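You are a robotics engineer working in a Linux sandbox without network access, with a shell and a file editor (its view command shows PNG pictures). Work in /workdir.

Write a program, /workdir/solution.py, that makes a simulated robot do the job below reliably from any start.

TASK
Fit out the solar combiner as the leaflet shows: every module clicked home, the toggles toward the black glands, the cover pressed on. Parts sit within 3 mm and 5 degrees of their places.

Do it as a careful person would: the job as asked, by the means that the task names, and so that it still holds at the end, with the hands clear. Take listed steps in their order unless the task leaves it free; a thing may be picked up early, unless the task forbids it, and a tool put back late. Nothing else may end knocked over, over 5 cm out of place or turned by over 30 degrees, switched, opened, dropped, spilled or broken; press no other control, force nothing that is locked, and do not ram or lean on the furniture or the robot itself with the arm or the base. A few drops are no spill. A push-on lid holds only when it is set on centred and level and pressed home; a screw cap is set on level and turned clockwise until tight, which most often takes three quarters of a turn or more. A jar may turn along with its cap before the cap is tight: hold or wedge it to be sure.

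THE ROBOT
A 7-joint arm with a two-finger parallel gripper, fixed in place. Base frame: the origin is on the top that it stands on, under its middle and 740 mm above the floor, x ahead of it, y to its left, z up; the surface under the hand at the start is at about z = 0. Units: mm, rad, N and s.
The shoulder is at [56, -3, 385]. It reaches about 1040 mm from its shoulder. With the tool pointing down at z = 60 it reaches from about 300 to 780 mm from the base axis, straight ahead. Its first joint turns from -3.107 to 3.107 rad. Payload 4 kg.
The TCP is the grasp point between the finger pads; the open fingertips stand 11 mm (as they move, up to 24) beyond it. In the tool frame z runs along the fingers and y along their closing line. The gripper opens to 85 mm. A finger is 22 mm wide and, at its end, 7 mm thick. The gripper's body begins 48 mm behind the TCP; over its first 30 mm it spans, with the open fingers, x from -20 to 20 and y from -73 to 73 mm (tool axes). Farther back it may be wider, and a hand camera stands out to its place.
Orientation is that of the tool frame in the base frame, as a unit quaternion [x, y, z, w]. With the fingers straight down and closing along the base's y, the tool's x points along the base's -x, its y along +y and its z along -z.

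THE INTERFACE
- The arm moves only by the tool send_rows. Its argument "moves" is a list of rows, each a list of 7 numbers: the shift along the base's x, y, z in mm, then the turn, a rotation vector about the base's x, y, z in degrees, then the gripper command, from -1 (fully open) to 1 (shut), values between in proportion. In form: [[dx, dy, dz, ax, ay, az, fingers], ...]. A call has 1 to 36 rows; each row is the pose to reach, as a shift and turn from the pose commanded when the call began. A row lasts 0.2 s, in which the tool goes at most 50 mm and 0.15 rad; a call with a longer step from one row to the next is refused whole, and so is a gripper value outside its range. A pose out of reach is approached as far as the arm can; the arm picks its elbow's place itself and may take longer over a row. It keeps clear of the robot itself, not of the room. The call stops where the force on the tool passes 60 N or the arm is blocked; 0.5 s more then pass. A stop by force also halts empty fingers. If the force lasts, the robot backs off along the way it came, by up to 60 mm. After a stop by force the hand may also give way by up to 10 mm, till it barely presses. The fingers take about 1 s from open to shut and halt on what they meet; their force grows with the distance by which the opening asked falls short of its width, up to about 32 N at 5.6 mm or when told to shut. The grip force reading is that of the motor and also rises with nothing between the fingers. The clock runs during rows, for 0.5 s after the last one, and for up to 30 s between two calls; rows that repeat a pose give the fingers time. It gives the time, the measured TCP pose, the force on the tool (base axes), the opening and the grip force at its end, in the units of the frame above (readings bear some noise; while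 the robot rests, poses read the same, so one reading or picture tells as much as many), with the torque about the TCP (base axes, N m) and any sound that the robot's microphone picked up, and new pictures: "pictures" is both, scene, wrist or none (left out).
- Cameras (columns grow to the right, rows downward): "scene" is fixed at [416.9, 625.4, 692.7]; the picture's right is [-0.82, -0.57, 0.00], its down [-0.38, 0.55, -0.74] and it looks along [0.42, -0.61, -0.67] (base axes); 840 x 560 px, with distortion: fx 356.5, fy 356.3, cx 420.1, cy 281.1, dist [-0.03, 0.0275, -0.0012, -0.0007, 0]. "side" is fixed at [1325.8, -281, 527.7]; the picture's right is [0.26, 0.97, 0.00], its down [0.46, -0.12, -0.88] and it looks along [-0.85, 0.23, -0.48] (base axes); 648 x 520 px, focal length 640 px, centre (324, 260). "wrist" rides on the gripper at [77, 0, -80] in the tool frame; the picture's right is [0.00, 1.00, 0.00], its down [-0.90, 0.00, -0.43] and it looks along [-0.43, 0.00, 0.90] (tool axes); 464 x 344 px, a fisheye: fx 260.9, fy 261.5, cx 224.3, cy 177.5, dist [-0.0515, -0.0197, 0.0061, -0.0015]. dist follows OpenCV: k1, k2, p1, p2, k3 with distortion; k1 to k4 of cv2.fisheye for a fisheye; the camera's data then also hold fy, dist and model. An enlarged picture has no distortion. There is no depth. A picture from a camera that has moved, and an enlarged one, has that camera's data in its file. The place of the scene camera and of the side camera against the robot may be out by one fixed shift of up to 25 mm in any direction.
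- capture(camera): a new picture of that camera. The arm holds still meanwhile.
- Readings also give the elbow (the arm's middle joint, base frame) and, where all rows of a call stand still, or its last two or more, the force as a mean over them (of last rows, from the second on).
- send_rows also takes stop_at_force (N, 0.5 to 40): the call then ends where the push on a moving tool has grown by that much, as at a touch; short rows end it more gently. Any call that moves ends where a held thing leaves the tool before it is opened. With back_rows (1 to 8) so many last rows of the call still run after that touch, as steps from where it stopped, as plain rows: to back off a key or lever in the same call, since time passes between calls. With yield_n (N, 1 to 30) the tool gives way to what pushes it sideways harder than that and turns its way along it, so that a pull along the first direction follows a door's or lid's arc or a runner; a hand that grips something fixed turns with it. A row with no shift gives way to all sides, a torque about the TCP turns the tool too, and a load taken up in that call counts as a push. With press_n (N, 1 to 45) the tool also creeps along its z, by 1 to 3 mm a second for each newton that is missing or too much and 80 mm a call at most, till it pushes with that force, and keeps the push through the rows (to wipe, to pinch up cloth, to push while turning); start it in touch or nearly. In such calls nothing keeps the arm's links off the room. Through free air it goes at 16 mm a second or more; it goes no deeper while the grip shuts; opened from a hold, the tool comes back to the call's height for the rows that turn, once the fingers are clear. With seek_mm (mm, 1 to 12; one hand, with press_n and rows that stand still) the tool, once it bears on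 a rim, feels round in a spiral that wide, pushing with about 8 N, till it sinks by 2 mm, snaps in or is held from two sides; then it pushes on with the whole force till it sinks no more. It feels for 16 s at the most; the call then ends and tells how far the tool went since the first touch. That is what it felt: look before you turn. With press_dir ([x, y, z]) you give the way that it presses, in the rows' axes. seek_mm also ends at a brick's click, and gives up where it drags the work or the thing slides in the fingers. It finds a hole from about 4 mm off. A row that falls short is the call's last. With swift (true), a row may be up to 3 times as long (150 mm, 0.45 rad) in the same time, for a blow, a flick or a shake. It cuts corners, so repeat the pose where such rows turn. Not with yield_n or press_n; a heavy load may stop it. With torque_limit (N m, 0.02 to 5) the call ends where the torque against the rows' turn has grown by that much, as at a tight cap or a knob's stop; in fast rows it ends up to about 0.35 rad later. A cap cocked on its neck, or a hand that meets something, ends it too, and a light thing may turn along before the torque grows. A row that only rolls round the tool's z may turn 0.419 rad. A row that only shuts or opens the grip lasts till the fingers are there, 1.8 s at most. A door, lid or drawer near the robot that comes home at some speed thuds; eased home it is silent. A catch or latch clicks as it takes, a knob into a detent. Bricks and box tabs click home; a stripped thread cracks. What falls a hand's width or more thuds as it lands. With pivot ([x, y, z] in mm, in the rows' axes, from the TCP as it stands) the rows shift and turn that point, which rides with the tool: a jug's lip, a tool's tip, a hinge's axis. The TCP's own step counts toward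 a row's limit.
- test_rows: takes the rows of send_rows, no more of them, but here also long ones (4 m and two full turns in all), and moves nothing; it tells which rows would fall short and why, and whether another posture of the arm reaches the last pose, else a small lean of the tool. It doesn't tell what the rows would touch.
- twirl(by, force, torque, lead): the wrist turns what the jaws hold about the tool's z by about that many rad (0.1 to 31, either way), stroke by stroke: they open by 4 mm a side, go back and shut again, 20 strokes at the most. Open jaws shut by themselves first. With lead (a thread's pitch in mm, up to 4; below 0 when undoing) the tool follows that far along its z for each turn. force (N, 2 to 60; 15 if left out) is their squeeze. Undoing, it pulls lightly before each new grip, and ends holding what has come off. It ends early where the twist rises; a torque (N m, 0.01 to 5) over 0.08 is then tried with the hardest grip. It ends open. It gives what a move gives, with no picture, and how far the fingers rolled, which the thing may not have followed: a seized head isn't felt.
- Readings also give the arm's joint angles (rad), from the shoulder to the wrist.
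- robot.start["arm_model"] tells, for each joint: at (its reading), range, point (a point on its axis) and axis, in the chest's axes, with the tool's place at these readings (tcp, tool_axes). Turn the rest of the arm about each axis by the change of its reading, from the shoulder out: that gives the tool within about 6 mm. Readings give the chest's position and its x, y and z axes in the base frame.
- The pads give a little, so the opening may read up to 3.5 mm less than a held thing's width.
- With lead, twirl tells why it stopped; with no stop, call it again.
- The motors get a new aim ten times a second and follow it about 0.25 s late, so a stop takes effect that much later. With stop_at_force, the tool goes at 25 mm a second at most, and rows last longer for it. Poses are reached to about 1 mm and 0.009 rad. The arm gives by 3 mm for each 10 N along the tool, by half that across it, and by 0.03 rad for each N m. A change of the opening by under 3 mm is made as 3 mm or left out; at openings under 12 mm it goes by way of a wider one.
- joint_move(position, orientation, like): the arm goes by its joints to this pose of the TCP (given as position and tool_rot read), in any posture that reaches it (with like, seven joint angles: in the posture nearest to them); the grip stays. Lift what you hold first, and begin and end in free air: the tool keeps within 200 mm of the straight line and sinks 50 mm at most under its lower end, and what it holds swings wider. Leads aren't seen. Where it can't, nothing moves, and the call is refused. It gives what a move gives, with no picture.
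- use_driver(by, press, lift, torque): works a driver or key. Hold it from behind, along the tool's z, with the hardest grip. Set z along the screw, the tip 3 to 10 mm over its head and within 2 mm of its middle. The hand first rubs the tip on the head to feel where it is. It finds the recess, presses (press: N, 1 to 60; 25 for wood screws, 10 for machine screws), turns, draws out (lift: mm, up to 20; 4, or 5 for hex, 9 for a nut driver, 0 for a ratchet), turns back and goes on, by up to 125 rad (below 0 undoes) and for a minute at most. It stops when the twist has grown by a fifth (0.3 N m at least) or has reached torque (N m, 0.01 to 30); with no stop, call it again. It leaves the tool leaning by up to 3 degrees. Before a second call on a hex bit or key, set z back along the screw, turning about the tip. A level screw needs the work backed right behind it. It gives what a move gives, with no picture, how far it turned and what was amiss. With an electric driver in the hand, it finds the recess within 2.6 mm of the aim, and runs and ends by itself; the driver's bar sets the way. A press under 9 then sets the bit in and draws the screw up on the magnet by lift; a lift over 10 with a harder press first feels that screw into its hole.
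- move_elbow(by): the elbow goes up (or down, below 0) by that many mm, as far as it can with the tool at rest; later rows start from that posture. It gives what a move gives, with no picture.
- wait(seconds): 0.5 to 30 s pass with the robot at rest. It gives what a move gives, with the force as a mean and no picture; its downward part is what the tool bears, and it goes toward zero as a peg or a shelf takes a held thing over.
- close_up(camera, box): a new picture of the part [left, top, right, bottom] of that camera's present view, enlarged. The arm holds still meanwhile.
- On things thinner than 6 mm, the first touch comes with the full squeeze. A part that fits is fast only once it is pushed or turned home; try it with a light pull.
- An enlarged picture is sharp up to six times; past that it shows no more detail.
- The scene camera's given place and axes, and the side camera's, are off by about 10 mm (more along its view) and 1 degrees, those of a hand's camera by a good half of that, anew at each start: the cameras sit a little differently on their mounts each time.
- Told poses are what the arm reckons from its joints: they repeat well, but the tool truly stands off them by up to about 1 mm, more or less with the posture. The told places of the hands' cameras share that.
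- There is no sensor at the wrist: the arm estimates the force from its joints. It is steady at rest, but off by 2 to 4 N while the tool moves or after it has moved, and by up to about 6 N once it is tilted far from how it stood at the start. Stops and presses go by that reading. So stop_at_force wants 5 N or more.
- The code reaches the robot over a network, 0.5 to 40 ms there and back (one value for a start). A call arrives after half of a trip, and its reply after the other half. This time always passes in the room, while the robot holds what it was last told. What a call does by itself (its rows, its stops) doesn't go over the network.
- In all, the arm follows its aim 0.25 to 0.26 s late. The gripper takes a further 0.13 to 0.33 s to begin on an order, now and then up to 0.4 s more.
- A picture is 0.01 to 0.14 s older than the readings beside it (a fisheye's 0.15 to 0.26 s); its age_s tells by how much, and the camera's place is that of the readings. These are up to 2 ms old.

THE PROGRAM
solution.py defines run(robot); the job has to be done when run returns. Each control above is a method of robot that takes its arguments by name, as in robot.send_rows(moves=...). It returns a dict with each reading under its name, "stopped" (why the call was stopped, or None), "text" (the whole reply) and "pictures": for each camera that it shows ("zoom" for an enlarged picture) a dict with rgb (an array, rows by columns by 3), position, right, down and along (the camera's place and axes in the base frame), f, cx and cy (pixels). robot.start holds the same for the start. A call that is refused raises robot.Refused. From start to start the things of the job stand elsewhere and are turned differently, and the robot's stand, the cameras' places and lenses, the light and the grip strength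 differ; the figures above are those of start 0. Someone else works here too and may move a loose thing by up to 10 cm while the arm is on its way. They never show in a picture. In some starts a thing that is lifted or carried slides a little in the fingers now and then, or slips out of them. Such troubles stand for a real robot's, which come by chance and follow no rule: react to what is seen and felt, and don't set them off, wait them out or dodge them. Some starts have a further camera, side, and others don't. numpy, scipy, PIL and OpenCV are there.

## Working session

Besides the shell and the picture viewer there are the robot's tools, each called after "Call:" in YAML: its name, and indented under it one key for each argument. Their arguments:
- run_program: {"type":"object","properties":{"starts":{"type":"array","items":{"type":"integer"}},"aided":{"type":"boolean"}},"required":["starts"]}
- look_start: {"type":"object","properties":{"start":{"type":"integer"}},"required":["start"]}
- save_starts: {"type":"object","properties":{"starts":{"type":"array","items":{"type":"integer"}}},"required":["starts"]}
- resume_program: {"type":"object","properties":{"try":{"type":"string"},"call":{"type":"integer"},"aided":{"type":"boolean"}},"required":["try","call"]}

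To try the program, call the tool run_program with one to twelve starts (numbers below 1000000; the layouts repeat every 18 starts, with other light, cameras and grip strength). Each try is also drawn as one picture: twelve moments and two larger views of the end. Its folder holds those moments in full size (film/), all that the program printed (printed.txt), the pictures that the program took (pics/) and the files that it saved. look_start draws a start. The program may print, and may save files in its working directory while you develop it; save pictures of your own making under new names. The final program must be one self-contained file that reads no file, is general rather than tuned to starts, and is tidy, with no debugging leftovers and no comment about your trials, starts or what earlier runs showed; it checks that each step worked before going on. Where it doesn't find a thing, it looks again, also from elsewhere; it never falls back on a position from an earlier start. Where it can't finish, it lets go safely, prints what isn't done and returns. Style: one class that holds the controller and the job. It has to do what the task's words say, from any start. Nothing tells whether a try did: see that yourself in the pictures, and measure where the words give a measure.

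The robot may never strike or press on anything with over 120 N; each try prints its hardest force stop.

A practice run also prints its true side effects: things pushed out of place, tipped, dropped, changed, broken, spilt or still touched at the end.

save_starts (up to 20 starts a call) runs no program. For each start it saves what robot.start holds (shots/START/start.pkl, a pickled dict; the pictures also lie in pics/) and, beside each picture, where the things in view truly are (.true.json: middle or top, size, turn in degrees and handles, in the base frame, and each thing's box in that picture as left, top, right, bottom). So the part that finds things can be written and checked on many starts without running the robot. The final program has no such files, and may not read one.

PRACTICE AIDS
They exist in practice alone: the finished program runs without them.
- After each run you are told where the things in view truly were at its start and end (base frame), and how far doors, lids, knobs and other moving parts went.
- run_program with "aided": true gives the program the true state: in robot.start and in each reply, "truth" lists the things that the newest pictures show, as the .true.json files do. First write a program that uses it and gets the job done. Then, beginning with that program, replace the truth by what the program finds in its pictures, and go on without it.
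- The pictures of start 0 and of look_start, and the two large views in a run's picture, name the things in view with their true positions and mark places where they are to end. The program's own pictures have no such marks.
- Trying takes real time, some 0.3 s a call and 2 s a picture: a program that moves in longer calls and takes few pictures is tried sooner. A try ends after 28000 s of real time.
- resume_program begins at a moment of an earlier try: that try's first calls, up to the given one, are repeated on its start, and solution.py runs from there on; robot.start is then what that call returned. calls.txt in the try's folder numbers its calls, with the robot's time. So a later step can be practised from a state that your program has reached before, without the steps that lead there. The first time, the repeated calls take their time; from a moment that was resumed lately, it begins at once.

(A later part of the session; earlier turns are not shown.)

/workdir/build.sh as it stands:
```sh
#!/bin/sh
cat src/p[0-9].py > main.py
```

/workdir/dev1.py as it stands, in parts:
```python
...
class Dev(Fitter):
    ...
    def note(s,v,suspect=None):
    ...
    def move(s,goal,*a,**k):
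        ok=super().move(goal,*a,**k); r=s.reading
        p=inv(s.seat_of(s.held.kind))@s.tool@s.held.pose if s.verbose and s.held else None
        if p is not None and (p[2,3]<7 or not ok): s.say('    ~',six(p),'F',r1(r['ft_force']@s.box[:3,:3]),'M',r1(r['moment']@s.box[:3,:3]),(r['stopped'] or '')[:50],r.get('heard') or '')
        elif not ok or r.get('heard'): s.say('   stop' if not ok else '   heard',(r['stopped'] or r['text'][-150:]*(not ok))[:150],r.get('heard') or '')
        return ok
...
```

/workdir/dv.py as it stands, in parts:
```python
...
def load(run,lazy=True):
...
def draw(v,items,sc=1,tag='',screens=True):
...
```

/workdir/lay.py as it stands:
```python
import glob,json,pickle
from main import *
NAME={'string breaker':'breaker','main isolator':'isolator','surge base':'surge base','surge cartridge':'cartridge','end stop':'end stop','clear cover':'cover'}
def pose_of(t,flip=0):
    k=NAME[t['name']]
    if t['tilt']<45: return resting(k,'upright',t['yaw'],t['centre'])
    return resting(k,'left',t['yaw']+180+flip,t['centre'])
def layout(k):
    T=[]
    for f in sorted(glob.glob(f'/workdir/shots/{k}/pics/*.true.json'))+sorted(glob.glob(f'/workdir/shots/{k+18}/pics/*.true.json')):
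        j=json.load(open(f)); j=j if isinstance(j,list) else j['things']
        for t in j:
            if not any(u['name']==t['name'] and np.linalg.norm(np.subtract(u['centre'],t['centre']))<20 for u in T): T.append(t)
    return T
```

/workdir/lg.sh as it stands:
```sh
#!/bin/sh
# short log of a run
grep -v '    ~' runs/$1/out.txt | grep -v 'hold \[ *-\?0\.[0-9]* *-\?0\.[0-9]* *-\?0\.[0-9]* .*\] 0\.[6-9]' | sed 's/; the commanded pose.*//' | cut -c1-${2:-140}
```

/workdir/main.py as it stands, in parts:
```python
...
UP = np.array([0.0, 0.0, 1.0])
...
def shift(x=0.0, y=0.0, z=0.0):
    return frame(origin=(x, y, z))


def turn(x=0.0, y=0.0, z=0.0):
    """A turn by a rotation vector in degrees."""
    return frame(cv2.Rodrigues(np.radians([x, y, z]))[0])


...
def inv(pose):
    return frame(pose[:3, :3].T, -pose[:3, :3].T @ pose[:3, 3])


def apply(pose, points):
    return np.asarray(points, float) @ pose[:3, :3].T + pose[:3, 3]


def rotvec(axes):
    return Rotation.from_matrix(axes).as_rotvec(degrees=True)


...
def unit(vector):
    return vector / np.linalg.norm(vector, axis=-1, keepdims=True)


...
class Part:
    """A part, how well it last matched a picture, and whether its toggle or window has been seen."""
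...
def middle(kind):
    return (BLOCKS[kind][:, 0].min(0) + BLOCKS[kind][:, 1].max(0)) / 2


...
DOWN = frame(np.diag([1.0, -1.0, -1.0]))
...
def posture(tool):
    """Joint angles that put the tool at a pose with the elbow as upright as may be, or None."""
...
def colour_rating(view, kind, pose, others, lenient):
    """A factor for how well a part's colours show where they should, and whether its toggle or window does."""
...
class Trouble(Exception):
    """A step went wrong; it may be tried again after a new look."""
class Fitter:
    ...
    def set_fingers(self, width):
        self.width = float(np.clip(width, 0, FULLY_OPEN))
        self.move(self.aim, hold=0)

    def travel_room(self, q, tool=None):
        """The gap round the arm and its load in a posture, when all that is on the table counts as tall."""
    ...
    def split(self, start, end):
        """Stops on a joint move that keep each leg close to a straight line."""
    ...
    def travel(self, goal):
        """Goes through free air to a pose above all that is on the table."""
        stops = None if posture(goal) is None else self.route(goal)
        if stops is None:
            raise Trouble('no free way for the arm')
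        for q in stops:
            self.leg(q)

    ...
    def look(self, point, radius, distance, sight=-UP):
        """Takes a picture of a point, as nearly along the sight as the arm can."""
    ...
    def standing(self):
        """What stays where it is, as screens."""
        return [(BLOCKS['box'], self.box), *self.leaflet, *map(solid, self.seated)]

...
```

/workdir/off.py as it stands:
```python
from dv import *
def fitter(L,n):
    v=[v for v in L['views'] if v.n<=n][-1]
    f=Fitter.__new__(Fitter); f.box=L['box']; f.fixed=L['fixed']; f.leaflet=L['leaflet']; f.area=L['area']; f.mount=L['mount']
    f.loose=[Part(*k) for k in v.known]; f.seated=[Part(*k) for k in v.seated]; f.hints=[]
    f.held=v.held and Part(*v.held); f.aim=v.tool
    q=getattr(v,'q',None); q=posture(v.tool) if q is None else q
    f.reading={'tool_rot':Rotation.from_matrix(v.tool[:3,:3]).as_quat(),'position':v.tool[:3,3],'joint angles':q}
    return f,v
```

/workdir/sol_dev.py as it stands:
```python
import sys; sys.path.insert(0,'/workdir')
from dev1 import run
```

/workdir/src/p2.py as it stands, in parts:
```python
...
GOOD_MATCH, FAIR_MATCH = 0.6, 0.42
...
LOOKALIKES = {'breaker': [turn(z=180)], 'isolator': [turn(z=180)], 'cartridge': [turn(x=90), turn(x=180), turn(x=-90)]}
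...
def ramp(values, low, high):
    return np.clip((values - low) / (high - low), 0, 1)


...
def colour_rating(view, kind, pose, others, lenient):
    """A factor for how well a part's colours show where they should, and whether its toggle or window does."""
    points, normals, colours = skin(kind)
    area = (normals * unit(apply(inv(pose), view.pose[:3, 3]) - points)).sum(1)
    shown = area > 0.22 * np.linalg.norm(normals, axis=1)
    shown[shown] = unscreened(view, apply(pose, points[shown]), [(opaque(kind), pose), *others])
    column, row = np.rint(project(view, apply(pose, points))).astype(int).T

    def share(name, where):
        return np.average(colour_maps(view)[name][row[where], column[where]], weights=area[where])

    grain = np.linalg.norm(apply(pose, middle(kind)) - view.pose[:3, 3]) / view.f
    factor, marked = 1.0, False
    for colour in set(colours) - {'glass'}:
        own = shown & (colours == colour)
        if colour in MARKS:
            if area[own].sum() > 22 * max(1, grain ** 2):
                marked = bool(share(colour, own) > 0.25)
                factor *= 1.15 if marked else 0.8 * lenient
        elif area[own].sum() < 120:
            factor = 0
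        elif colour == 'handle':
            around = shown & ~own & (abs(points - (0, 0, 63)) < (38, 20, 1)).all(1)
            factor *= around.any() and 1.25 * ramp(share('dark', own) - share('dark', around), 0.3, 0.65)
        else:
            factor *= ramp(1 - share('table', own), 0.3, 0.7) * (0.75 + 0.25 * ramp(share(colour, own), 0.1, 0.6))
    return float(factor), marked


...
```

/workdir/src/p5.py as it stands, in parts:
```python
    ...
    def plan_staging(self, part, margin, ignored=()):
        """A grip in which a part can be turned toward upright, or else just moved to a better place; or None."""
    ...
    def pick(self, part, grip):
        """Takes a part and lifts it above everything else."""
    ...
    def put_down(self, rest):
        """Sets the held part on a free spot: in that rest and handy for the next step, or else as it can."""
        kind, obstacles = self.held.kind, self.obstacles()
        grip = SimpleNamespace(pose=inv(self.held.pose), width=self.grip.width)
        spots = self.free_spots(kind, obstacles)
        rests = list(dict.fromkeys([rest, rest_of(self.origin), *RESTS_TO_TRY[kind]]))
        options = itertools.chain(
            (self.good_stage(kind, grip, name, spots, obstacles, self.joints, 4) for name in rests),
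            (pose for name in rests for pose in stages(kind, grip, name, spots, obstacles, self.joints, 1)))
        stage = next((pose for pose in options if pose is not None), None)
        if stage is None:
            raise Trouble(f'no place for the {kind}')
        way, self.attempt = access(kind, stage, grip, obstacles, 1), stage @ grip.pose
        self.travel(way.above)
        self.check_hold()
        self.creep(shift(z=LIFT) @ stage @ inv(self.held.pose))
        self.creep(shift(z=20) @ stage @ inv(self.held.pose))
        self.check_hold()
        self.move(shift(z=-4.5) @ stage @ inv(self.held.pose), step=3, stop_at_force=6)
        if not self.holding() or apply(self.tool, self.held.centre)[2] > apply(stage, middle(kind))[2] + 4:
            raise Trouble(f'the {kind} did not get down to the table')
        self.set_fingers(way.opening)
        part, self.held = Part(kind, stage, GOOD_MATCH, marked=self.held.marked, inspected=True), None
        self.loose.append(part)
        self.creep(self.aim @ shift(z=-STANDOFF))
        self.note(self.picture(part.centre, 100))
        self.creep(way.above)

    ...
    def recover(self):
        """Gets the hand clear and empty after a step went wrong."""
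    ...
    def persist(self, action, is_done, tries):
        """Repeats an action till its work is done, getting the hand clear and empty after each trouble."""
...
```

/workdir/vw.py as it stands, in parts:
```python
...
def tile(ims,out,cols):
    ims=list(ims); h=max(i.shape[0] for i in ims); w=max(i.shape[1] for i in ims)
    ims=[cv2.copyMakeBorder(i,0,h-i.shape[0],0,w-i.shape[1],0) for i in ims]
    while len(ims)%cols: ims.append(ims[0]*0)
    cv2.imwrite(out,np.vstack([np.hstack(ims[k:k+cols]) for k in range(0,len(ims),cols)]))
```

View /workdir/v/a.png

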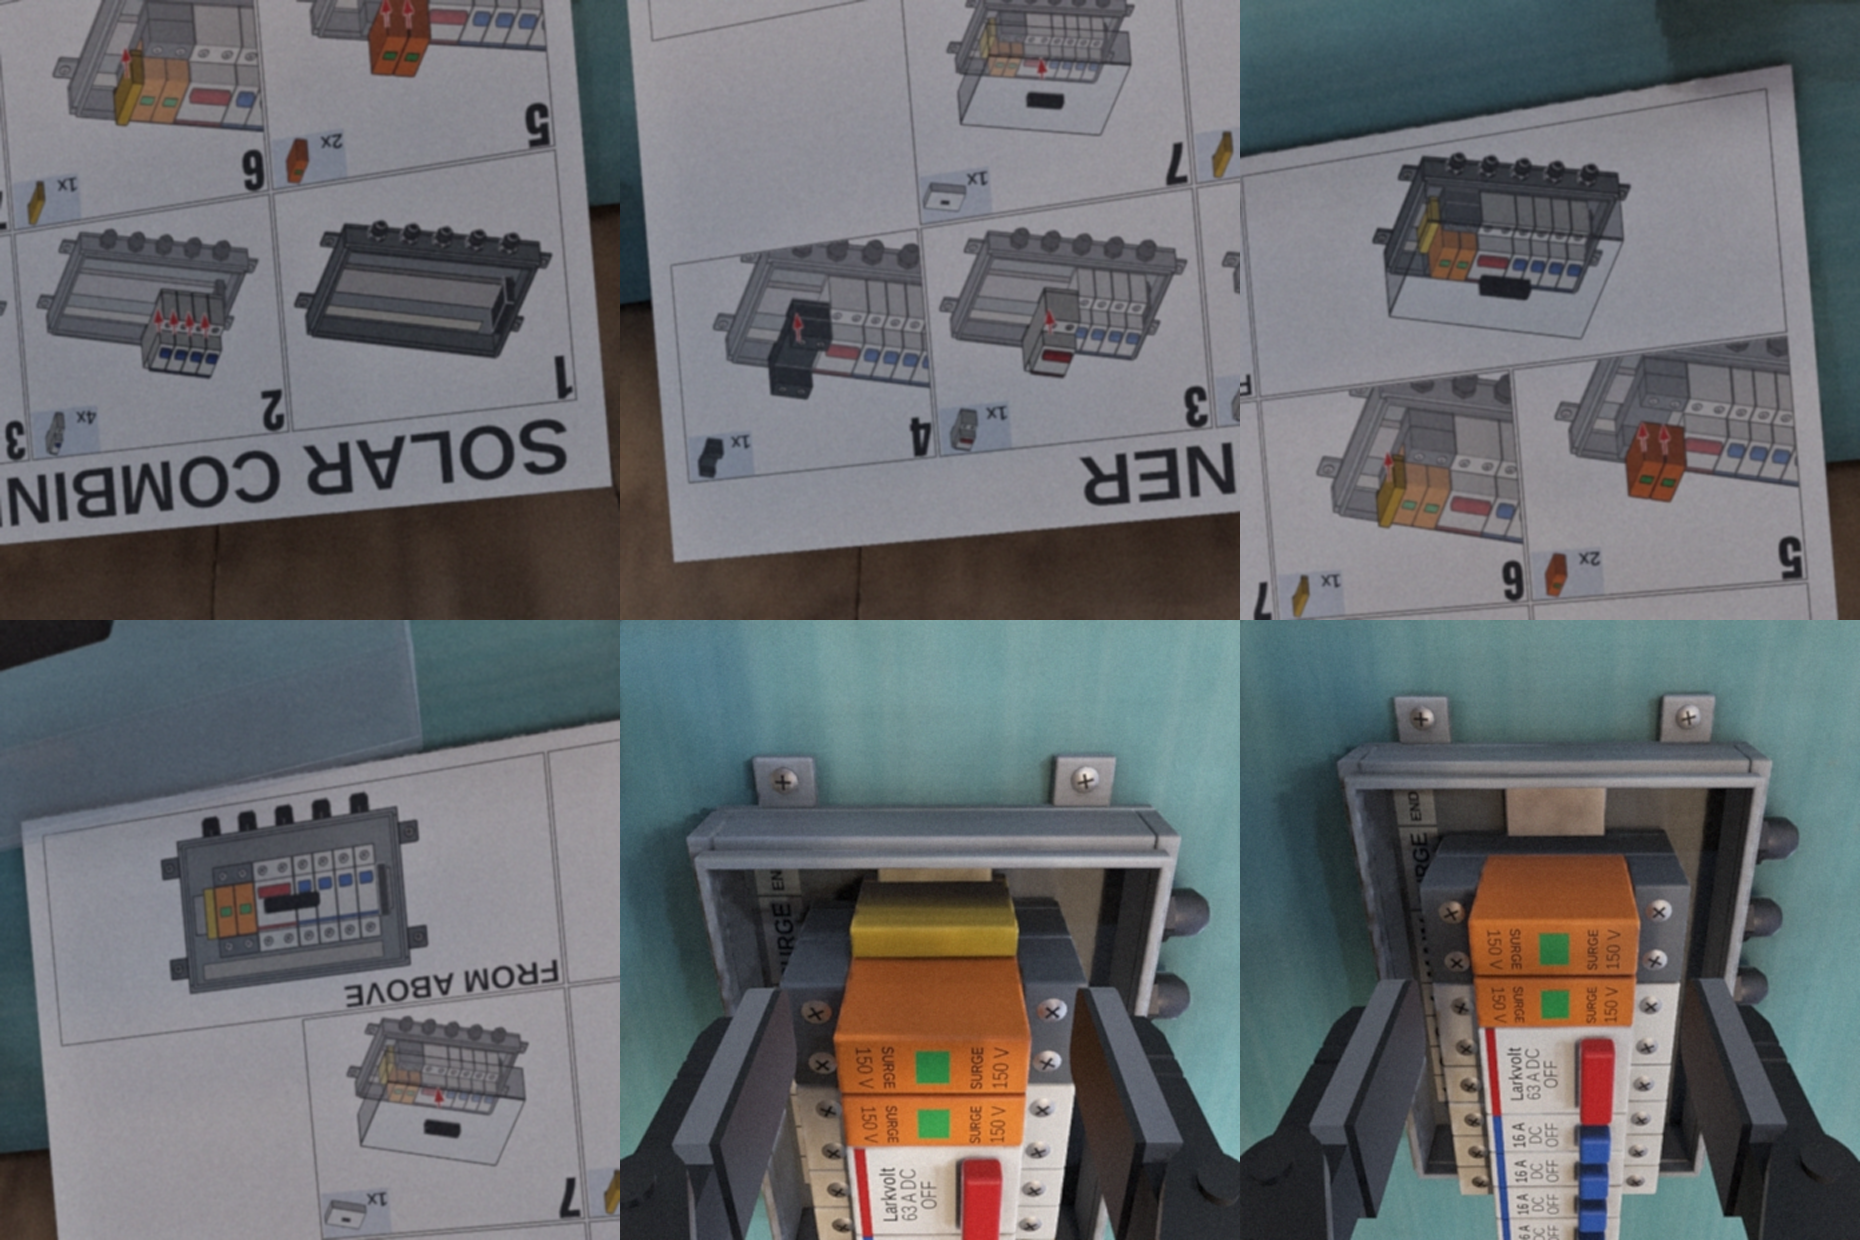

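```bash
cd /workdir && ./lg.sh 030_start41 200 | grep -B7 -A5 -e '(None)' -e 'no way to take' | grep -v REFUSED; ./lg.sh 030_start42 | grep -A40 -m1 'PICK cover'; grep -h ' seat ' runs/030_*/out.txt | awk '{ if ($0 !~ /calls 3/) print }' | cut -c1-120; grep -c '~.*row' runs/030_*/out.txt
```

```text
[481 788s]    stop stopped in row 10: the force on the tool changed by as much as was asked
[486 797s] PICK cartr:up(681,-91)0.95* w 45 tilt 0
[500 820s] push_home
[521 847s]   seat [ 0.1  1.  -0.2 -0.   0.  -0.3] 0.96 calls 3 [([-0.1, 1.3, 0.8], 1)]
[521 847s] SEATED cartridge
[521 847s] inspect cartr:le(312,80)0.80
[533 871s] inspect cartr:le(311,80)0.95
Trouble: no way to take the cartridge.
[548 904s] PICK cartr:le(311,80)0.87 w 45 tilt 0
[562 925s] put_down left
[571 940s]    stop stopped in row 10: the force on the tool changed by as much as was asked
[576 948s] PICK cartr:le(682,-91)0.95 w 45 tilt 45
[585 969s]    stop  turn about the tool's z of: [5.061, -0.873]
chest position: [0.0, -0.1, 384.8]
chest axes: [[1.0, 0.0001, 0.0], [-0.0001, 1.0, 0.0], [0.0, 0.0, 1.0]] 
Trouble: the hand did not get through (None).
[591 980s]   note - + cartr:le(682,-91)0.93
[591 980s] inspect cartr:le(682,-91)0.93
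[594 989s] PICK cartr:le(681,-91)1.01* w 45 tilt 45
[608 1016s] put_down upright
[617 1033s]    stop stopped in row 10: the force on the tool changed by as much as was asked
[526 893s] PICK cover:up(79,743)0.89 w 14 tilt 5
[540 924s] put_down upright
[548 940s]    stop stopped in row 10: the force on the tool changed by as much as was asked
[553 950s] PICK end s:le(244,780)0.93 w 28 tilt 15
[567 987s] put_down left
[575 1002s]    stop stopped in row 10: the force on the tool changed by as much as was asked
[580 1011s] PICK end s:le(22,515)0.89 w 45 tilt 45
[595 1040s] put_down upright
REFUSED joint_move it found no way there; nothing moved {'position': [31.78, 496.87, 138.88], 'like': [1.02, 0.87, -0.4, 2.29, 0.54, -0.58, 
[604 1057s]   hold [ 0.2 -0.1 -1.8  0.1 -0.1 -0. ] 0.84 open 44.9
[605 1060s]    stop stopped in row 9: the force on the tool changed by as much as was asked
[610 1069s] PICK end s:up(21,515)0.82 w 45 tilt 0
[625 1098s] push_home
[644 1123s]   seat [0.5 0.2 0.1 0.  0.  0.3] 0.84 calls 3 [([0.6, -0.1, 0.3], 0)]
[644 1123s] SEATED end stop
[644 1123s] PICK cover:up(335,233)0.88 w 14 tilt 0
[655 1142s]    stop stopped in row 3: the held thing left the tool
Trouble: the hand did not get through (stopped in row 3: the held thing left the tool
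[661 1149s]   note - + cover:up(340,246)0.93
[661 1149s] inspect cover:up(340,246)0.93
[664 1153s] PICK cover:up(339,247)0.93 w 14 tilt 0
[678 1177s]   hold [-0.2  0.1 -0.5 -0.   0.  -0. ] 0.51 open 13.9
[678 1177s] push_home
[681 1181s]   hold [ -0.    0.3 -11.4   0.    0.2  -0. ] 0.6 open 13.9
Trouble: the cover has moved in the fingers.
[686 1186s]   hold [0. 0. 0. 0. 0. 0.] 0.56 open 13.9
[686 1186s] put_down upright
[689 1189s]   hold [0. 0. 0. 0. 0. 0.] 0.5 open 13.9
[693 1195s]   hold [0. 0. 0. 0. 0. 0.] 0.52 open 13.9
[699 1206s] PICK cover:up(30,534)0.90 w 14 tilt 0
[713 1227s]   hold [ 0.1  0.1  0.4 -0.  -0.   0. ] 0.53 open 13.9
[713 1227s] push_home
[716 1230s]   hold [  0.2  -0.  -13.5  -0.1  -0.1  -0.1] 0.52 open 13.9
Trouble: the cover has moved in the fingers.
[721 1234s] put_down upright
[724 1237s]   hold [0. 0. 0. 0. 0. 0.] 0.56 open 13.9
[728 1243s]   hold [0. 0. 0. 0. 0. 0.] 0.56 open 13.9
[734 1255s] PICK cover:up(32,533)0.94 w 14 tilt 0
[748 1276s] push_home
[754 1284s]   hold [0. 0. 0. 0. 0. 0.] 0.58 open 13.9
[769 1304s]   seat [-0.4  0.5 -0.5 -0.   0.  -0.4] 0.92 calls 3 [([0.0, -0.0, 1.4], 0)]
[663 1121s]   seat [-0.2  0.3 -0.5  0.   0.   1.4] 0.84 calls 12 [([0.5, -0.7, 1.7], 0)]
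[799 1323s]   seat [ 0.   1.9 -0.   0.   0.  -0.1] 0.68 calls 12 [([0.6, 0.5, 1.5], 0)]
[556 975s]   seat [ 0.5 -0.1  0.   0.   0.  -0.1] 0.82 calls 6 [([1.5, 0.4, 0.1], 0)]
runs/030_start39/out.txt:10
runs/030_start41/out.txt:10
runs/030_start42/out.txt:10
runs/030_start43/out.txt:10
runs/030_start50/out.txt:9
runs/030_start51/out.txt:10
```

```bash
cd /workdir && grep -A3 '^\[585 ' runs/030_start41/out.txt | head -2 | cut -c1-300; sed -n '583,586p' runs/030_start41/calls.txt | cut -c1-600; cat > t21.py <<'E'
from off import *
ims=[]
for r in sorted(glob.glob('runs/030*'))+['runs/026_start1','runs/026_start2','runs/027_start36']:
    L=load(r[5:])
    for v in L['views']:
        if len(v.seated)==10:
            f,_=fitter(L,v.n); p=f.seated[-1]; o=f.standing()[:-1]
            pose,m=fit(v,'cover',p.pose,(3,3,1,.2,.2,4),o); print(r,v.n,round(m,2),round(colour_rating(v,'cover',pose,o,True)[0],2),(inv(p.pose)@pose)[:3,3],rotvec((inv(p.pose)@pose)[:3,:3]))
            if r[-2:] in('39','41'): ims.append(draw(v,[('cover',pose)],1,v.n))
tile(ims[:8],'v/a.png',4)
E
python3 t21.py
```

```text
[585 969s]    stop  turn about the tool's z of: [5.061, -0.873]
chest position: [0.0, -0.1, 384.8]
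583 962.8 s wait
584 962.8 s close_up
585 969.2 s send_rows
586 970.5 s send_rows
runs/030_start39 653 0.6 0.7 [-0.78 -0.35 -0.71] [-0.01  0.01 -0.57]
runs/030_start39 657 0.64 0.32 [ 0.81 -0.2   0.4 ] [-0.02 -0.    0.15]
runs/030_start39 660 0.6 0.0 [-0.26  0.48 -0.54] [-0.01 -0.01  0.23]
runs/030_start39 663 0.67 1.25 [-0.22  0.31 -0.52] [0.05 0.02 1.42]
runs/030_start41 789 0.74 0.47 [-0.27  0.46 -0.46] [-0.01  0.01 -0.71]
runs/030_start41 793 0.57 0.36 [ 0.45 -0.91  0.24] [-0.01  0.02 -0.06]
runs/030_start41 796 0.62 0.1 [-0.07  0.02 -0.62] [-0.02  0.   -0.02]
runs/030_start41 799 0.76 0.9 [ 0.01  1.87 -0.  ] [ 0.01  0.   -0.07]
runs/030_start42 768 0.76 1.21 [-0.44  0.51 -0.46] [-0.03  0.01 -0.4 ]
runs/030_start43 672 0.6 0.81 [-0.37  0.21 -0.52] [-0.02  0.02 -1.39]
runs/030_start50 703 0.62 1.19 [-0.72  0.38 -0.58] [-0.    0.01  0.39]
runs/030_start51 593 0.73 1.05 [-0.43  0.16 -0.71] [-0.04  0.02 -0.88]
runs/026_start1 668 0.76 0.92 [ 0.49  0.51 -0.7 ] [ 0.   -0.02 -0.48]
runs/026_start2 732 0.76 0.79 [-0.01  0.27 -0.32] [0.   0.   0.14]
runs/027_start36 919 0.64 0.78 [ 0.62 -0.31 -0.54] [ 0.   -0.01  0.83]
```

View /workdir/v/a.png

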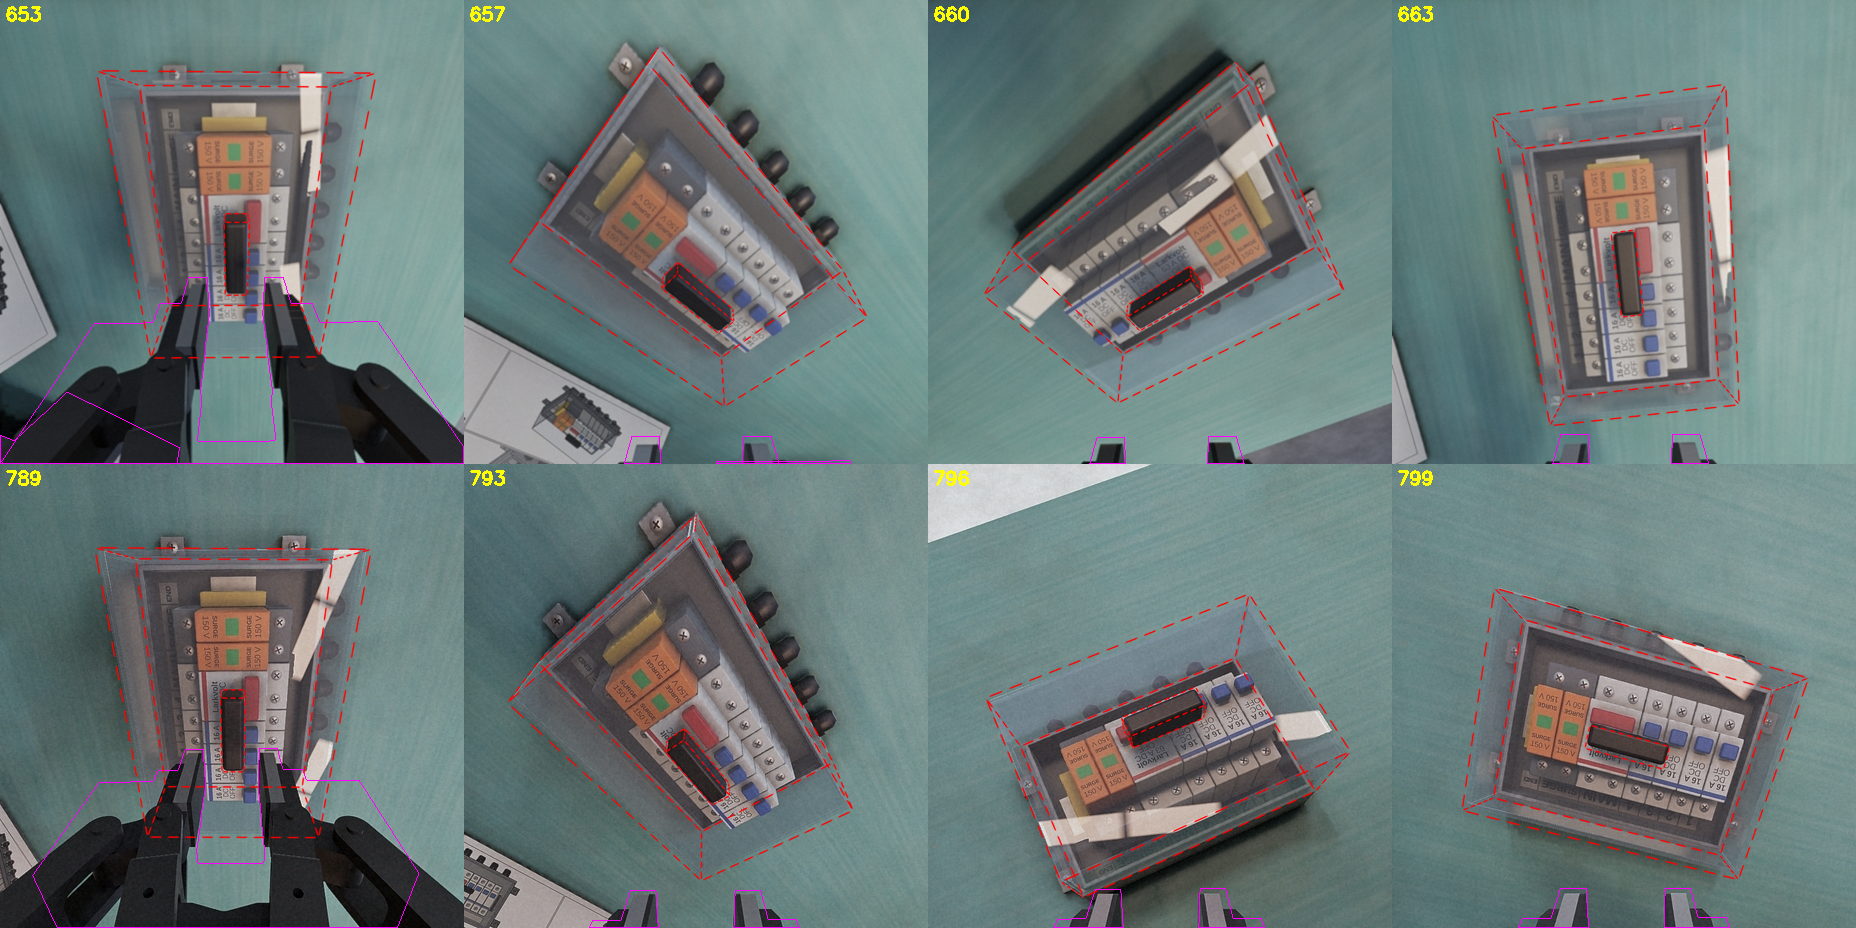

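```bash
cd /workdir && python3 - <<'E'
s=open('src/p2.py').read()
s=s.replace("""            factor *= around.any() and 1.25 * ramp(share('dark', own) - share('dark', around), 0.3, 0.65)
""","""            contrast = share('dark', own) - (0 if lenient or not around.any() else share('dark', around))
            factor *= 1.25 * ramp(contrast, 0.3, 0.65)
""")
open('src/p2.py','w').write(s)
s=open('src/p5.py').read()
s=s.replace("""        part, self.held = Part(kind, stage, GOOD_MATCH, marked=self.held.marked, inspected=True), None
""","""        known = self.held.marked or kind not in LOOKALIKES
        part, self.held = Part(kind, stage, GOOD_MATCH, marked=self.held.marked, inspected=known), None
""")
open('src/p5.py','w').write(s)
s=open('dev1.py').read()
s=s.replace("(r['stopped'] or r['text'][-150:]*(not ok))[:150]","(r['stopped'] or '')[:150] or ' '.join(l for l in r['text'].splitlines() if 'short' in l)")
open('dev1.py','w').write(s)
E
./build.sh; python3 -c "
import cv2; print(cv2.__version__, hasattr(cv2,'createLineSegmentDetector'))
import numpy as np
im=np.zeros((100,100),np.uint8); im[30:70,20:60]=200
print(cv2.createLineSegmentDetector().detect(im)[0])"
cat > solution.py <<'E'
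import sys; sys.path.insert(0,'/workdir')
from dev1 import *
import dev1
def job(d):
    rng=np.random.default_rng(int(abs(d.box[0,3]*1000))); pre=int(rng.integers(0,3))
    for c in range(pre): d.persist(d.step,lambda: len(d.seated)>c,8)
    cover=next(p for p in d.loose if p.kind=='cover')
    B=lambda x,y: apply(d.box,[x,y,0]); u=rng.uniform; sg=rng.choice([-1,1])
    targets=[B(u(20,60),u(-30,30)),B(u(-60,60),-u(68,85)),apply(cover.pose,[u(-90,90),sg*u(20,70),0]),B(sg*u(90,105),u(-40,40)),B(u(-70,-20),u(20,70))]
    kinds=list(rng.permutation(['breaker','isolator','surge base','cartridge','end stop']))
    for i,(kind,T) in enumerate(zip(kinds,targets)):
        try:
            plan=next(filter(None,(d.plan_staging(p,3) for p in d.loose if p.kind==kind)),None)
            if not plan: continue
            d.pick(plan.part,plan.grip)
            for _ in range(60):
                P=turn(*rng.normal(0,18,2),0)@turn(z=u(0,360))@DOWN; c=apply(P@d.held.pose,middle(kind))
                P=shift(*(T+[0,0,145]-c))@P
                if posture(P) is not None and d.travel_room(posture(P))>12: break
            d.travel(P); d.set_fingers(85); d.held=None; d.reading=d.robot.wait(seconds=1); d.move(shift(z=60)@d.aim)
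            for x,y in ((0,0),(.5,.35),(-.5,.35),(-.35,-.5),(.35,-.5)):
                v=d.look(T+25*UP,150,330,unit(d.box[:3,:3]@[x,y,-1])); v.case=(i,kind,T)
            d.note(v)
        except Trouble as t: print('Trouble',t); d.recover()
    raise Trouble('end')
def run(robot): dev1.run(robot,None,job)
E
```

```text
4.12.0 True
[[[58.125   29.35416 20.625   29.35416]]

 [[19.35416 30.625   19.35416 68.125  ]]

 [[59.39584 68.125   59.39584 30.625  ]]

 [[20.625   69.39584 58.125   69.39584]]]
```

Call:
run_program:
  starts: [54,55,58,61,64,68]
  aided: true

```text
start 54: the program ran to its end; ended at 468 s after 243 calls; force stops 0; side effects: none; picture: runs/032_start54/film.png
truly, at the start (base frame, mm): string breaker middle [694.0, -57.0, 36.0], turned 139.0 degrees; string breaker middle [767.0, -79.0, 36.0], turned 155.0 degrees; string breaker middle [683.0, -270.0, 36.0], turned 119.0 degrees; string breaker middle [841.0, -169.0, 36.0], turned 112.0 degrees; main isolator middle [723.0, -346.0, 18.0], turned -42.0 degrees; surge base middle [574.0, -226.0, 18.0], turned 77.0 degrees; surge cartridge middle [443.0, -109.0, 9.0], turned -140.0 degrees; surge cartridge middle [357.0, 91.0, 9.0], turned -54.0 degrees; end stop middle [297.0, 149.0, 5.0], turned -161.0 degrees; clear cover middle [496.0, 224.0, 39.0], turned -110.0 degrees
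truly, at the end (base frame, mm): string breaker middle [560.0, -72.0, 43.0], turned 135.0 degrees; string breaker middle [569.0, 64.0, 24.0], turned 45.0 degrees; string breaker middle [683.0, -270.0, 36.0], turned 119.0 degrees; string breaker middle [841.0, -169.0, 36.0], turned 112.0 degrees; main isolator middle [724.0, -346.0, 18.0], turned -11.0 degrees; surge base middle [355.0, -47.0, 22.0], turned 16.0 degrees; surge cartridge middle [456.0, 263.0, 68.0], turned 70.0 degrees; surge cartridge middle [357.0, 91.0, 9.0], turned -54.0 degrees; end stop middle [545.0, 0.0, 10.0], turned -130.0 degrees; clear cover middle [496.0, 224.0, 39.0], turned -110.0 degrees; leaflet middle [315.0, -278.0, 133.0], turned 127.0 degrees
Trouble('end') seated 1 picks 6 troubles 1 cpu 51 wall 212

start 55: the program ran to its end; ended at 504 s after 262 calls; force stops 0; side effects: none; picture: runs/032_start55/film.png
truly, at the start (base frame, mm): string breaker middle [649.0, 80.0, 36.0], turned -176.0 degrees; string breaker middle [672.0, 177.0, 36.0], turned 149.0 degrees; string breaker middle [660.0, 278.0, 36.0], turned 163.0 degrees; string breaker middle [731.0, 63.0, 36.0], turned -148.0 degrees; main isolator middle [388.0, 280.0, 18.0], turned 104.0 degrees; surge base middle [520.0, 10.0, 18.0], turned 65.0 degrees; surge cartridge middle [135.0, 269.0, 9.0], turned -139.0 degrees; surge cartridge middle [511.0, 288.0, 9.0], turned -160.0 degrees; end stop middle [432.0, 26.0, 5.0], turned 41.0 degrees; clear cover middle [270.0, 29.0, 39.0], turned -159.0 degrees; leaflet middle [552.0, -189.0, 133.0], turned 179.0 degrees
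truly, at the end (base frame, mm): string breaker middle [649.0, 80.0, 36.0], turned -176.0 degrees; string breaker middle [529.0, 145.0, 43.0], turned 180.0 degrees; string breaker middle [547.0, 145.0, 43.0], turned 180.0 degrees; string breaker middle [481.0, 269.0, 21.0], turned -95.0 degrees; main isolator middle [231.0, 299.0, 40.0], turned 50.0 degrees; surge base middle [263.0, 142.0, 40.0], turned 19.0 degrees; surge cartridge middle [135.0, 269.0, 9.0], turned -139.0 degrees; surge cartridge middle [515.0, 309.0, 9.0], turned -127.0 degrees; end stop middle [430.0, 112.0, 14.0], turned -90.0 degrees; clear cover middle [270.0, 29.0, 39.0], turned -159.0 degrees
Trouble('end') seated 2 picks 7 troubles 1 cpu 38 wall 210

start 58: the program ran to its end; ended at 400 s after 200 calls; force stops 0; side effects: none; picture: runs/032_start58/film.png
truly, at the start (base frame, mm): string breaker middle [671.0, -144.0, 36.0], turned 130.0 degrees; string breaker middle [627.0, -257.0, 36.0], turned 124.0 degrees; string breaker middle [734.0, -149.0, 36.0], turned 132.0 degrees; string breaker middle [738.0, -383.0, 36.0], turned 165.0 degrees; main isolator middle [547.0, -365.0, 18.0], turned 63.0 degrees; surge base middle [830.0, -234.0, 18.0], turned 12.0 degrees; surge cartridge middle [530.0, -19.0, 9.0], turned -103.0 degrees; surge cartridge middle [425.0, -264.0, 9.0], turned 162.0 degrees; end stop middle [440.0, 71.0, 5.0], turned 163.0 degrees; clear cover middle [285.0, -66.0, 39.0], turned 100.0 degrees
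truly, at the end (base frame, mm): string breaker middle [688.0, -5.0, 9.0], turned 70.0 degrees; string breaker middle [627.0, -257.0, 36.0], turned 124.0 degrees; string breaker middle [734.0, -149.0, 36.0], turned 132.0 degrees; string breaker middle [738.0, -383.0, 36.0], turned 165.0 degrees; main isolator middle [513.0, -165.0, 30.0], turned 64.0 degrees; surge base middle [98.0, -171.0, 18.0], turned -52.0 degrees; surge cartridge middle [530.0, -19.0, 9.0], turned -67.0 degrees; surge cartridge middle [425.0, -264.0, 9.0], turned 162.0 degrees; end stop middle [445.0, 15.0, 17.0], turned -21.0 degrees; clear cover middle [285.0, -66.0, 39.0], turned 100.0 degrees; leaflet middle [243.0, -407.0, 133.0], turned 140.0 degrees
Trouble('end') seated 0 picks 5 troubles 1 cpu 28 wall 166

start 61: the program ran to its end; ended at 536 s after 273 calls; force stops 0; side effects: none; picture: runs/032_start61/film.png
truly, at the start (base frame, mm): string breaker middle [720.0, -26.0, 36.0], turned 145.0 degrees; string breaker middle [740.0, -103.0, 36.0], turned 162.0 degrees; string breaker middle [860.0, -172.0, 36.0], turned 98.0 degrees; string breaker middle [908.0, -251.0, 36.0], turned 103.0 degrees; main isolator middle [720.0, -301.0, 18.0], turned 33.0 degrees; surge base middle [655.0, -415.0, 18.0], turned -86.0 degrees; surge cartridge middle [434.0, 148.0, 9.0], turned -24.0 degrees; surge cartridge middle [520.0, 214.0, 9.0], turned 31.0 degrees; end stop middle [642.0, 122.0, 5.0], turned 137.0 degrees; clear cover middle [347.0, 63.0, 39.0], turned 132.0 degrees
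truly, at the end (base frame, mm): string breaker middle [631.0, -143.0, 43.0], turned 135.0 degrees; string breaker middle [618.0, -130.0, 43.0], turned 135.0 degrees; string breaker middle [595.0, -78.0, 45.0], turned -73.0 degrees; string breaker middle [908.0, -251.0, 36.0], turned 103.0 degrees; main isolator middle [603.0, 99.0, 40.0], turned 78.0 degrees; surge base middle [665.0, -339.0, 18.0], turned -83.0 degrees; surge cartridge middle [700.0, -272.0, 9.0], turned 21.0 degrees; surge cartridge middle [520.0, 214.0, 9.0], turned 31.0 degrees; end stop middle [697.0, -20.0, 5.0], turned -81.0 degrees; clear cover middle [347.0, 63.0, 39.0], turned 132.0 degrees; leaflet middle [316.0, -271.0, 133.0], turned 150.0 degrees
Trouble('end') seated 2 picks 7 troubles 1 cpu 55 wall 238

start 64: the program ran to its end; ended at 361 s after 208 calls; force stops 0; side effects: none; picture: runs/032_start64/film.png
truly, at the start (base frame, mm): string breaker middle [477.0, 34.0, 36.0], turned 77.0 degrees; string breaker middle [355.0, 57.0, 36.0], turned 46.0 degrees; string breaker middle [438.0, -51.0, 36.0], turned 15.0 degrees; string breaker middle [207.0, -20.0, 36.0], turned 70.0 degrees; main isolator middle [311.0, 251.0, 18.0], turned 11.0 degrees; surge base middle [154.0, 184.0, 18.0], turned 53.0 degrees; surge cartridge middle [603.0, 158.0, 9.0], turned 175.0 degrees; surge cartridge middle [403.0, 325.0, 9.0], turned -114.0 degrees; end stop middle [676.0, 266.0, 5.0], turned -32.0 degrees; clear cover middle [617.0, 446.0, 39.0], turned 48.0 degrees
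truly, at the end (base frame, mm): string breaker middle [477.0, 34.0, 36.0], turned 77.0 degrees; string breaker middle [285.0, -136.0, 9.0], turned -178.0 degrees; string breaker middle [438.0, -51.0, 36.0], turned 15.0 degrees; string breaker middle [207.0, -20.0, 36.0], turned 70.0 degrees; main isolator middle [511.0, 229.0, 37.0], turned -140.0 degrees; surge base middle [173.0, 205.0, 18.0], turned 110.0 degrees; surge cartridge middle [603.0, 158.0, 9.0], turned 175.0 degrees; surge cartridge middle [483.0, 159.0, 18.0], turned 135.0 degrees; end stop middle [633.0, -43.0, 5.0], turned 77.0 degrees; clear cover middle [617.0, 446.0, 39.0], turned 48.0 degrees; leaflet middle [267.0, 474.0, 133.0], turned 45.0 degrees
Trouble('end') seated 0 picks 5 troubles 1 cpu 32 wall 175

start 68: the program ran to its end; ended at 439 s after 221 calls; force stops 0; side effects: none; picture: runs/032_start68/film.png
truly, at the start (base frame, mm): string breaker middle [601.0, 485.0, 36.0], turned 176.0 degrees; string breaker middle [631.0, 269.0, 36.0], turned 146.0 degrees; string breaker middle [737.0, 390.0, 36.0], turned -169.0 degrees; string breaker middle [806.0, 416.0, 36.0], turned 143.0 degrees; main isolator middle [429.0, 525.0, 18.0], turned 56.0 degrees; surge base middle [774.0, 224.0, 18.0], turned -53.0 degrees; surge cartridge middle [358.0, 167.0, 9.0], turned 42.0 degrees; surge cartridge middle [244.0, 553.0, 9.0], turned 147.0 degrees; end stop middle [536.0, 538.0, 5.0], turned 59.0 degrees; clear cover middle [196.0, 343.0, 39.0], turned 3.0 degrees
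truly, at the end (base frame, mm): string breaker middle [144.0, 542.0, 9.0], turned -21.0 degrees; string breaker middle [631.0, 269.0, 36.0], turned 146.0 degrees; string breaker middle [737.0, 390.0, 36.0], turned -169.0 degrees; string breaker middle [806.0, 416.0, 36.0], turned 143.0 degrees; main isolator middle [545.0, 438.0, 50.0], turned 0.0 degrees; surge base middle [423.0, 355.0, 32.0], turned 15.0 degrees; surge cartridge middle [504.0, 370.0, 19.0], turned -90.0 degrees; surge cartridge middle [247.0, 557.0, 9.0], turned 57.0 degrees; end stop middle [328.0, 236.0, 5.0], turned 75.0 degrees; clear cover middle [196.0, 343.0, 39.0], turned 3.0 degrees; leaflet middle [489.0, -25.0, 133.0], turned -179.0 degrees
Trouble('end') seated 0 picks 5 troubles 1 cpu 23 wall 173
```

```bash
cd /workdir && cp sol_dev.py solution.py && cat > cases.py <<'E'
from off import *
from lay import NAME
def cases(pat='032'):
    for r in sorted(glob.glob(f'/workdir/runs/{pat}*')):
        L=load(r.split('/')[-1]); G={}
        for v in L['views']:
            if 'case' in v.__dict__: G.setdefault(v.case[0],[]).append(v)
        for i,V in G.items():
            f,_=fitter(L,V[0].n); kind,T=str(V[0].case[1]),V[0].case[2]
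            tr=[t for v in V for t in v.truth if NAME.get(t['name'])==kind and all(np.linalg.norm(p.centre-t['centre'])>8 for p in f.loose+f.seated)]
            t=min(tr,key=lambda t:np.linalg.norm(t['centre']-T),default=None)
            yield SimpleNamespace(name=f'{r[-2:]}.{i}',f=f,views=V,kind=kind,T=T,t=t)
if __name__=='__main__':
    ims=[]
    for c in cases():
        odd=c.t and (c.t['foot_top_z'][0]>1.5 or min(abs(c.t['tilt']-a) for a in (0,90,180))>3)
        print(c.name,c.kind,c.t and (apply(inv(c.f.box),c.t['centre']).round(),c.t['tilt'],c.t['foot_top_z'],round(np.linalg.norm(c.t['centre'][:2]-c.T[:2]))),'ODD'*bool(odd))
        if odd: ims.append(draw(c.views[1],[],1,c.name+' '+c.kind))
    tile(ims[:12],'v/a.png',4)
E
python3 cases.py
```

```text
54.0 end stop (array([ -6., -40.,  10.]), 90, [5.0, 14.0], 50) ODD
54.2 cartridge (array([ 243., -163.,   68.]), 90, [59.0, 77.0], 23) ODD
54.3 breaker (array([  22., -102.,   24.]), 92, [-1.0, 50.0], 134) 
54.4 surge base (array([ 95., 128.,  22.]), 0, [0.0, 44.0], 169) 
55.0 end stop (array([50., 34., 15.]), 96, [5.0, 24.0], 11) ODD
55.1 breaker (array([  -1., -123.,   22.]), 68, [-1.0, 42.0], 67) ODD
55.2 surge base (array([217.,   4.,  41.]), 90, [0.0, 80.0], 49) 
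55.3 isolator (array([ 249., -153.,   41.]), 90, [0.0, 80.0], 197) 
58.1 breaker (array([ -10., -238.,    9.]), 90, [0.0, 18.0], 180) 
58.2 surge base (array([289., 297.,  18.]), 90, [0.0, 36.0], 145) 
58.3 end stop (array([175., -80.,  17.]), 180, [0.0, 33.0], 116) 
58.4 isolator (array([ 0., -1., 30.]), 90, [13.0, 48.0], 71) ODD
61.0 breaker (array([  4., -21.,  45.]), 7, [5.0, 86.0], 56) ODD
61.1 end stop (array([ -27., -134.,    5.]), 90, [0.0, 9.0], 56) 
61.2 isolator (array([ 124., -151.,   40.]), 90, [0.0, 80.0], 169) 
61.4 cartridge (array([-208.,   42.,    9.]), 90, [0.0, 18.0], 141) 
64.0 isolator (array([54., -5., 37.]), 75, [11.0, 64.0], 18) ODD
64.1 end stop (array([ -52., -283.,    5.]), 90, [0.0, 9.0], 200) 
64.3 breaker (array([-364., -103.,    9.]), 90, [0.0, 18.0], 273) 
64.4 cartridge (array([-15., -35.,  18.]), 79, [5.0, 31.0], 105) ODD
68.0 surge base (array([ 57., -10.,  33.]), 7, [5.0, 59.0], 13) ODD
68.1 isolator (array([-65., -93.,  51.]), 30, [-1.0, 101.0], 33) ODD
68.2 breaker (array([ 336., -197.,   10.]), 90, [0.0, 18.0], 172) 
68.3 end stop (array([152., 109.,   6.]), 90, [0.0, 9.0], 99) 
68.4 cartridge (array([-24., -25.,  20.]), 77, [5.0, 34.0], 86) ODD
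```

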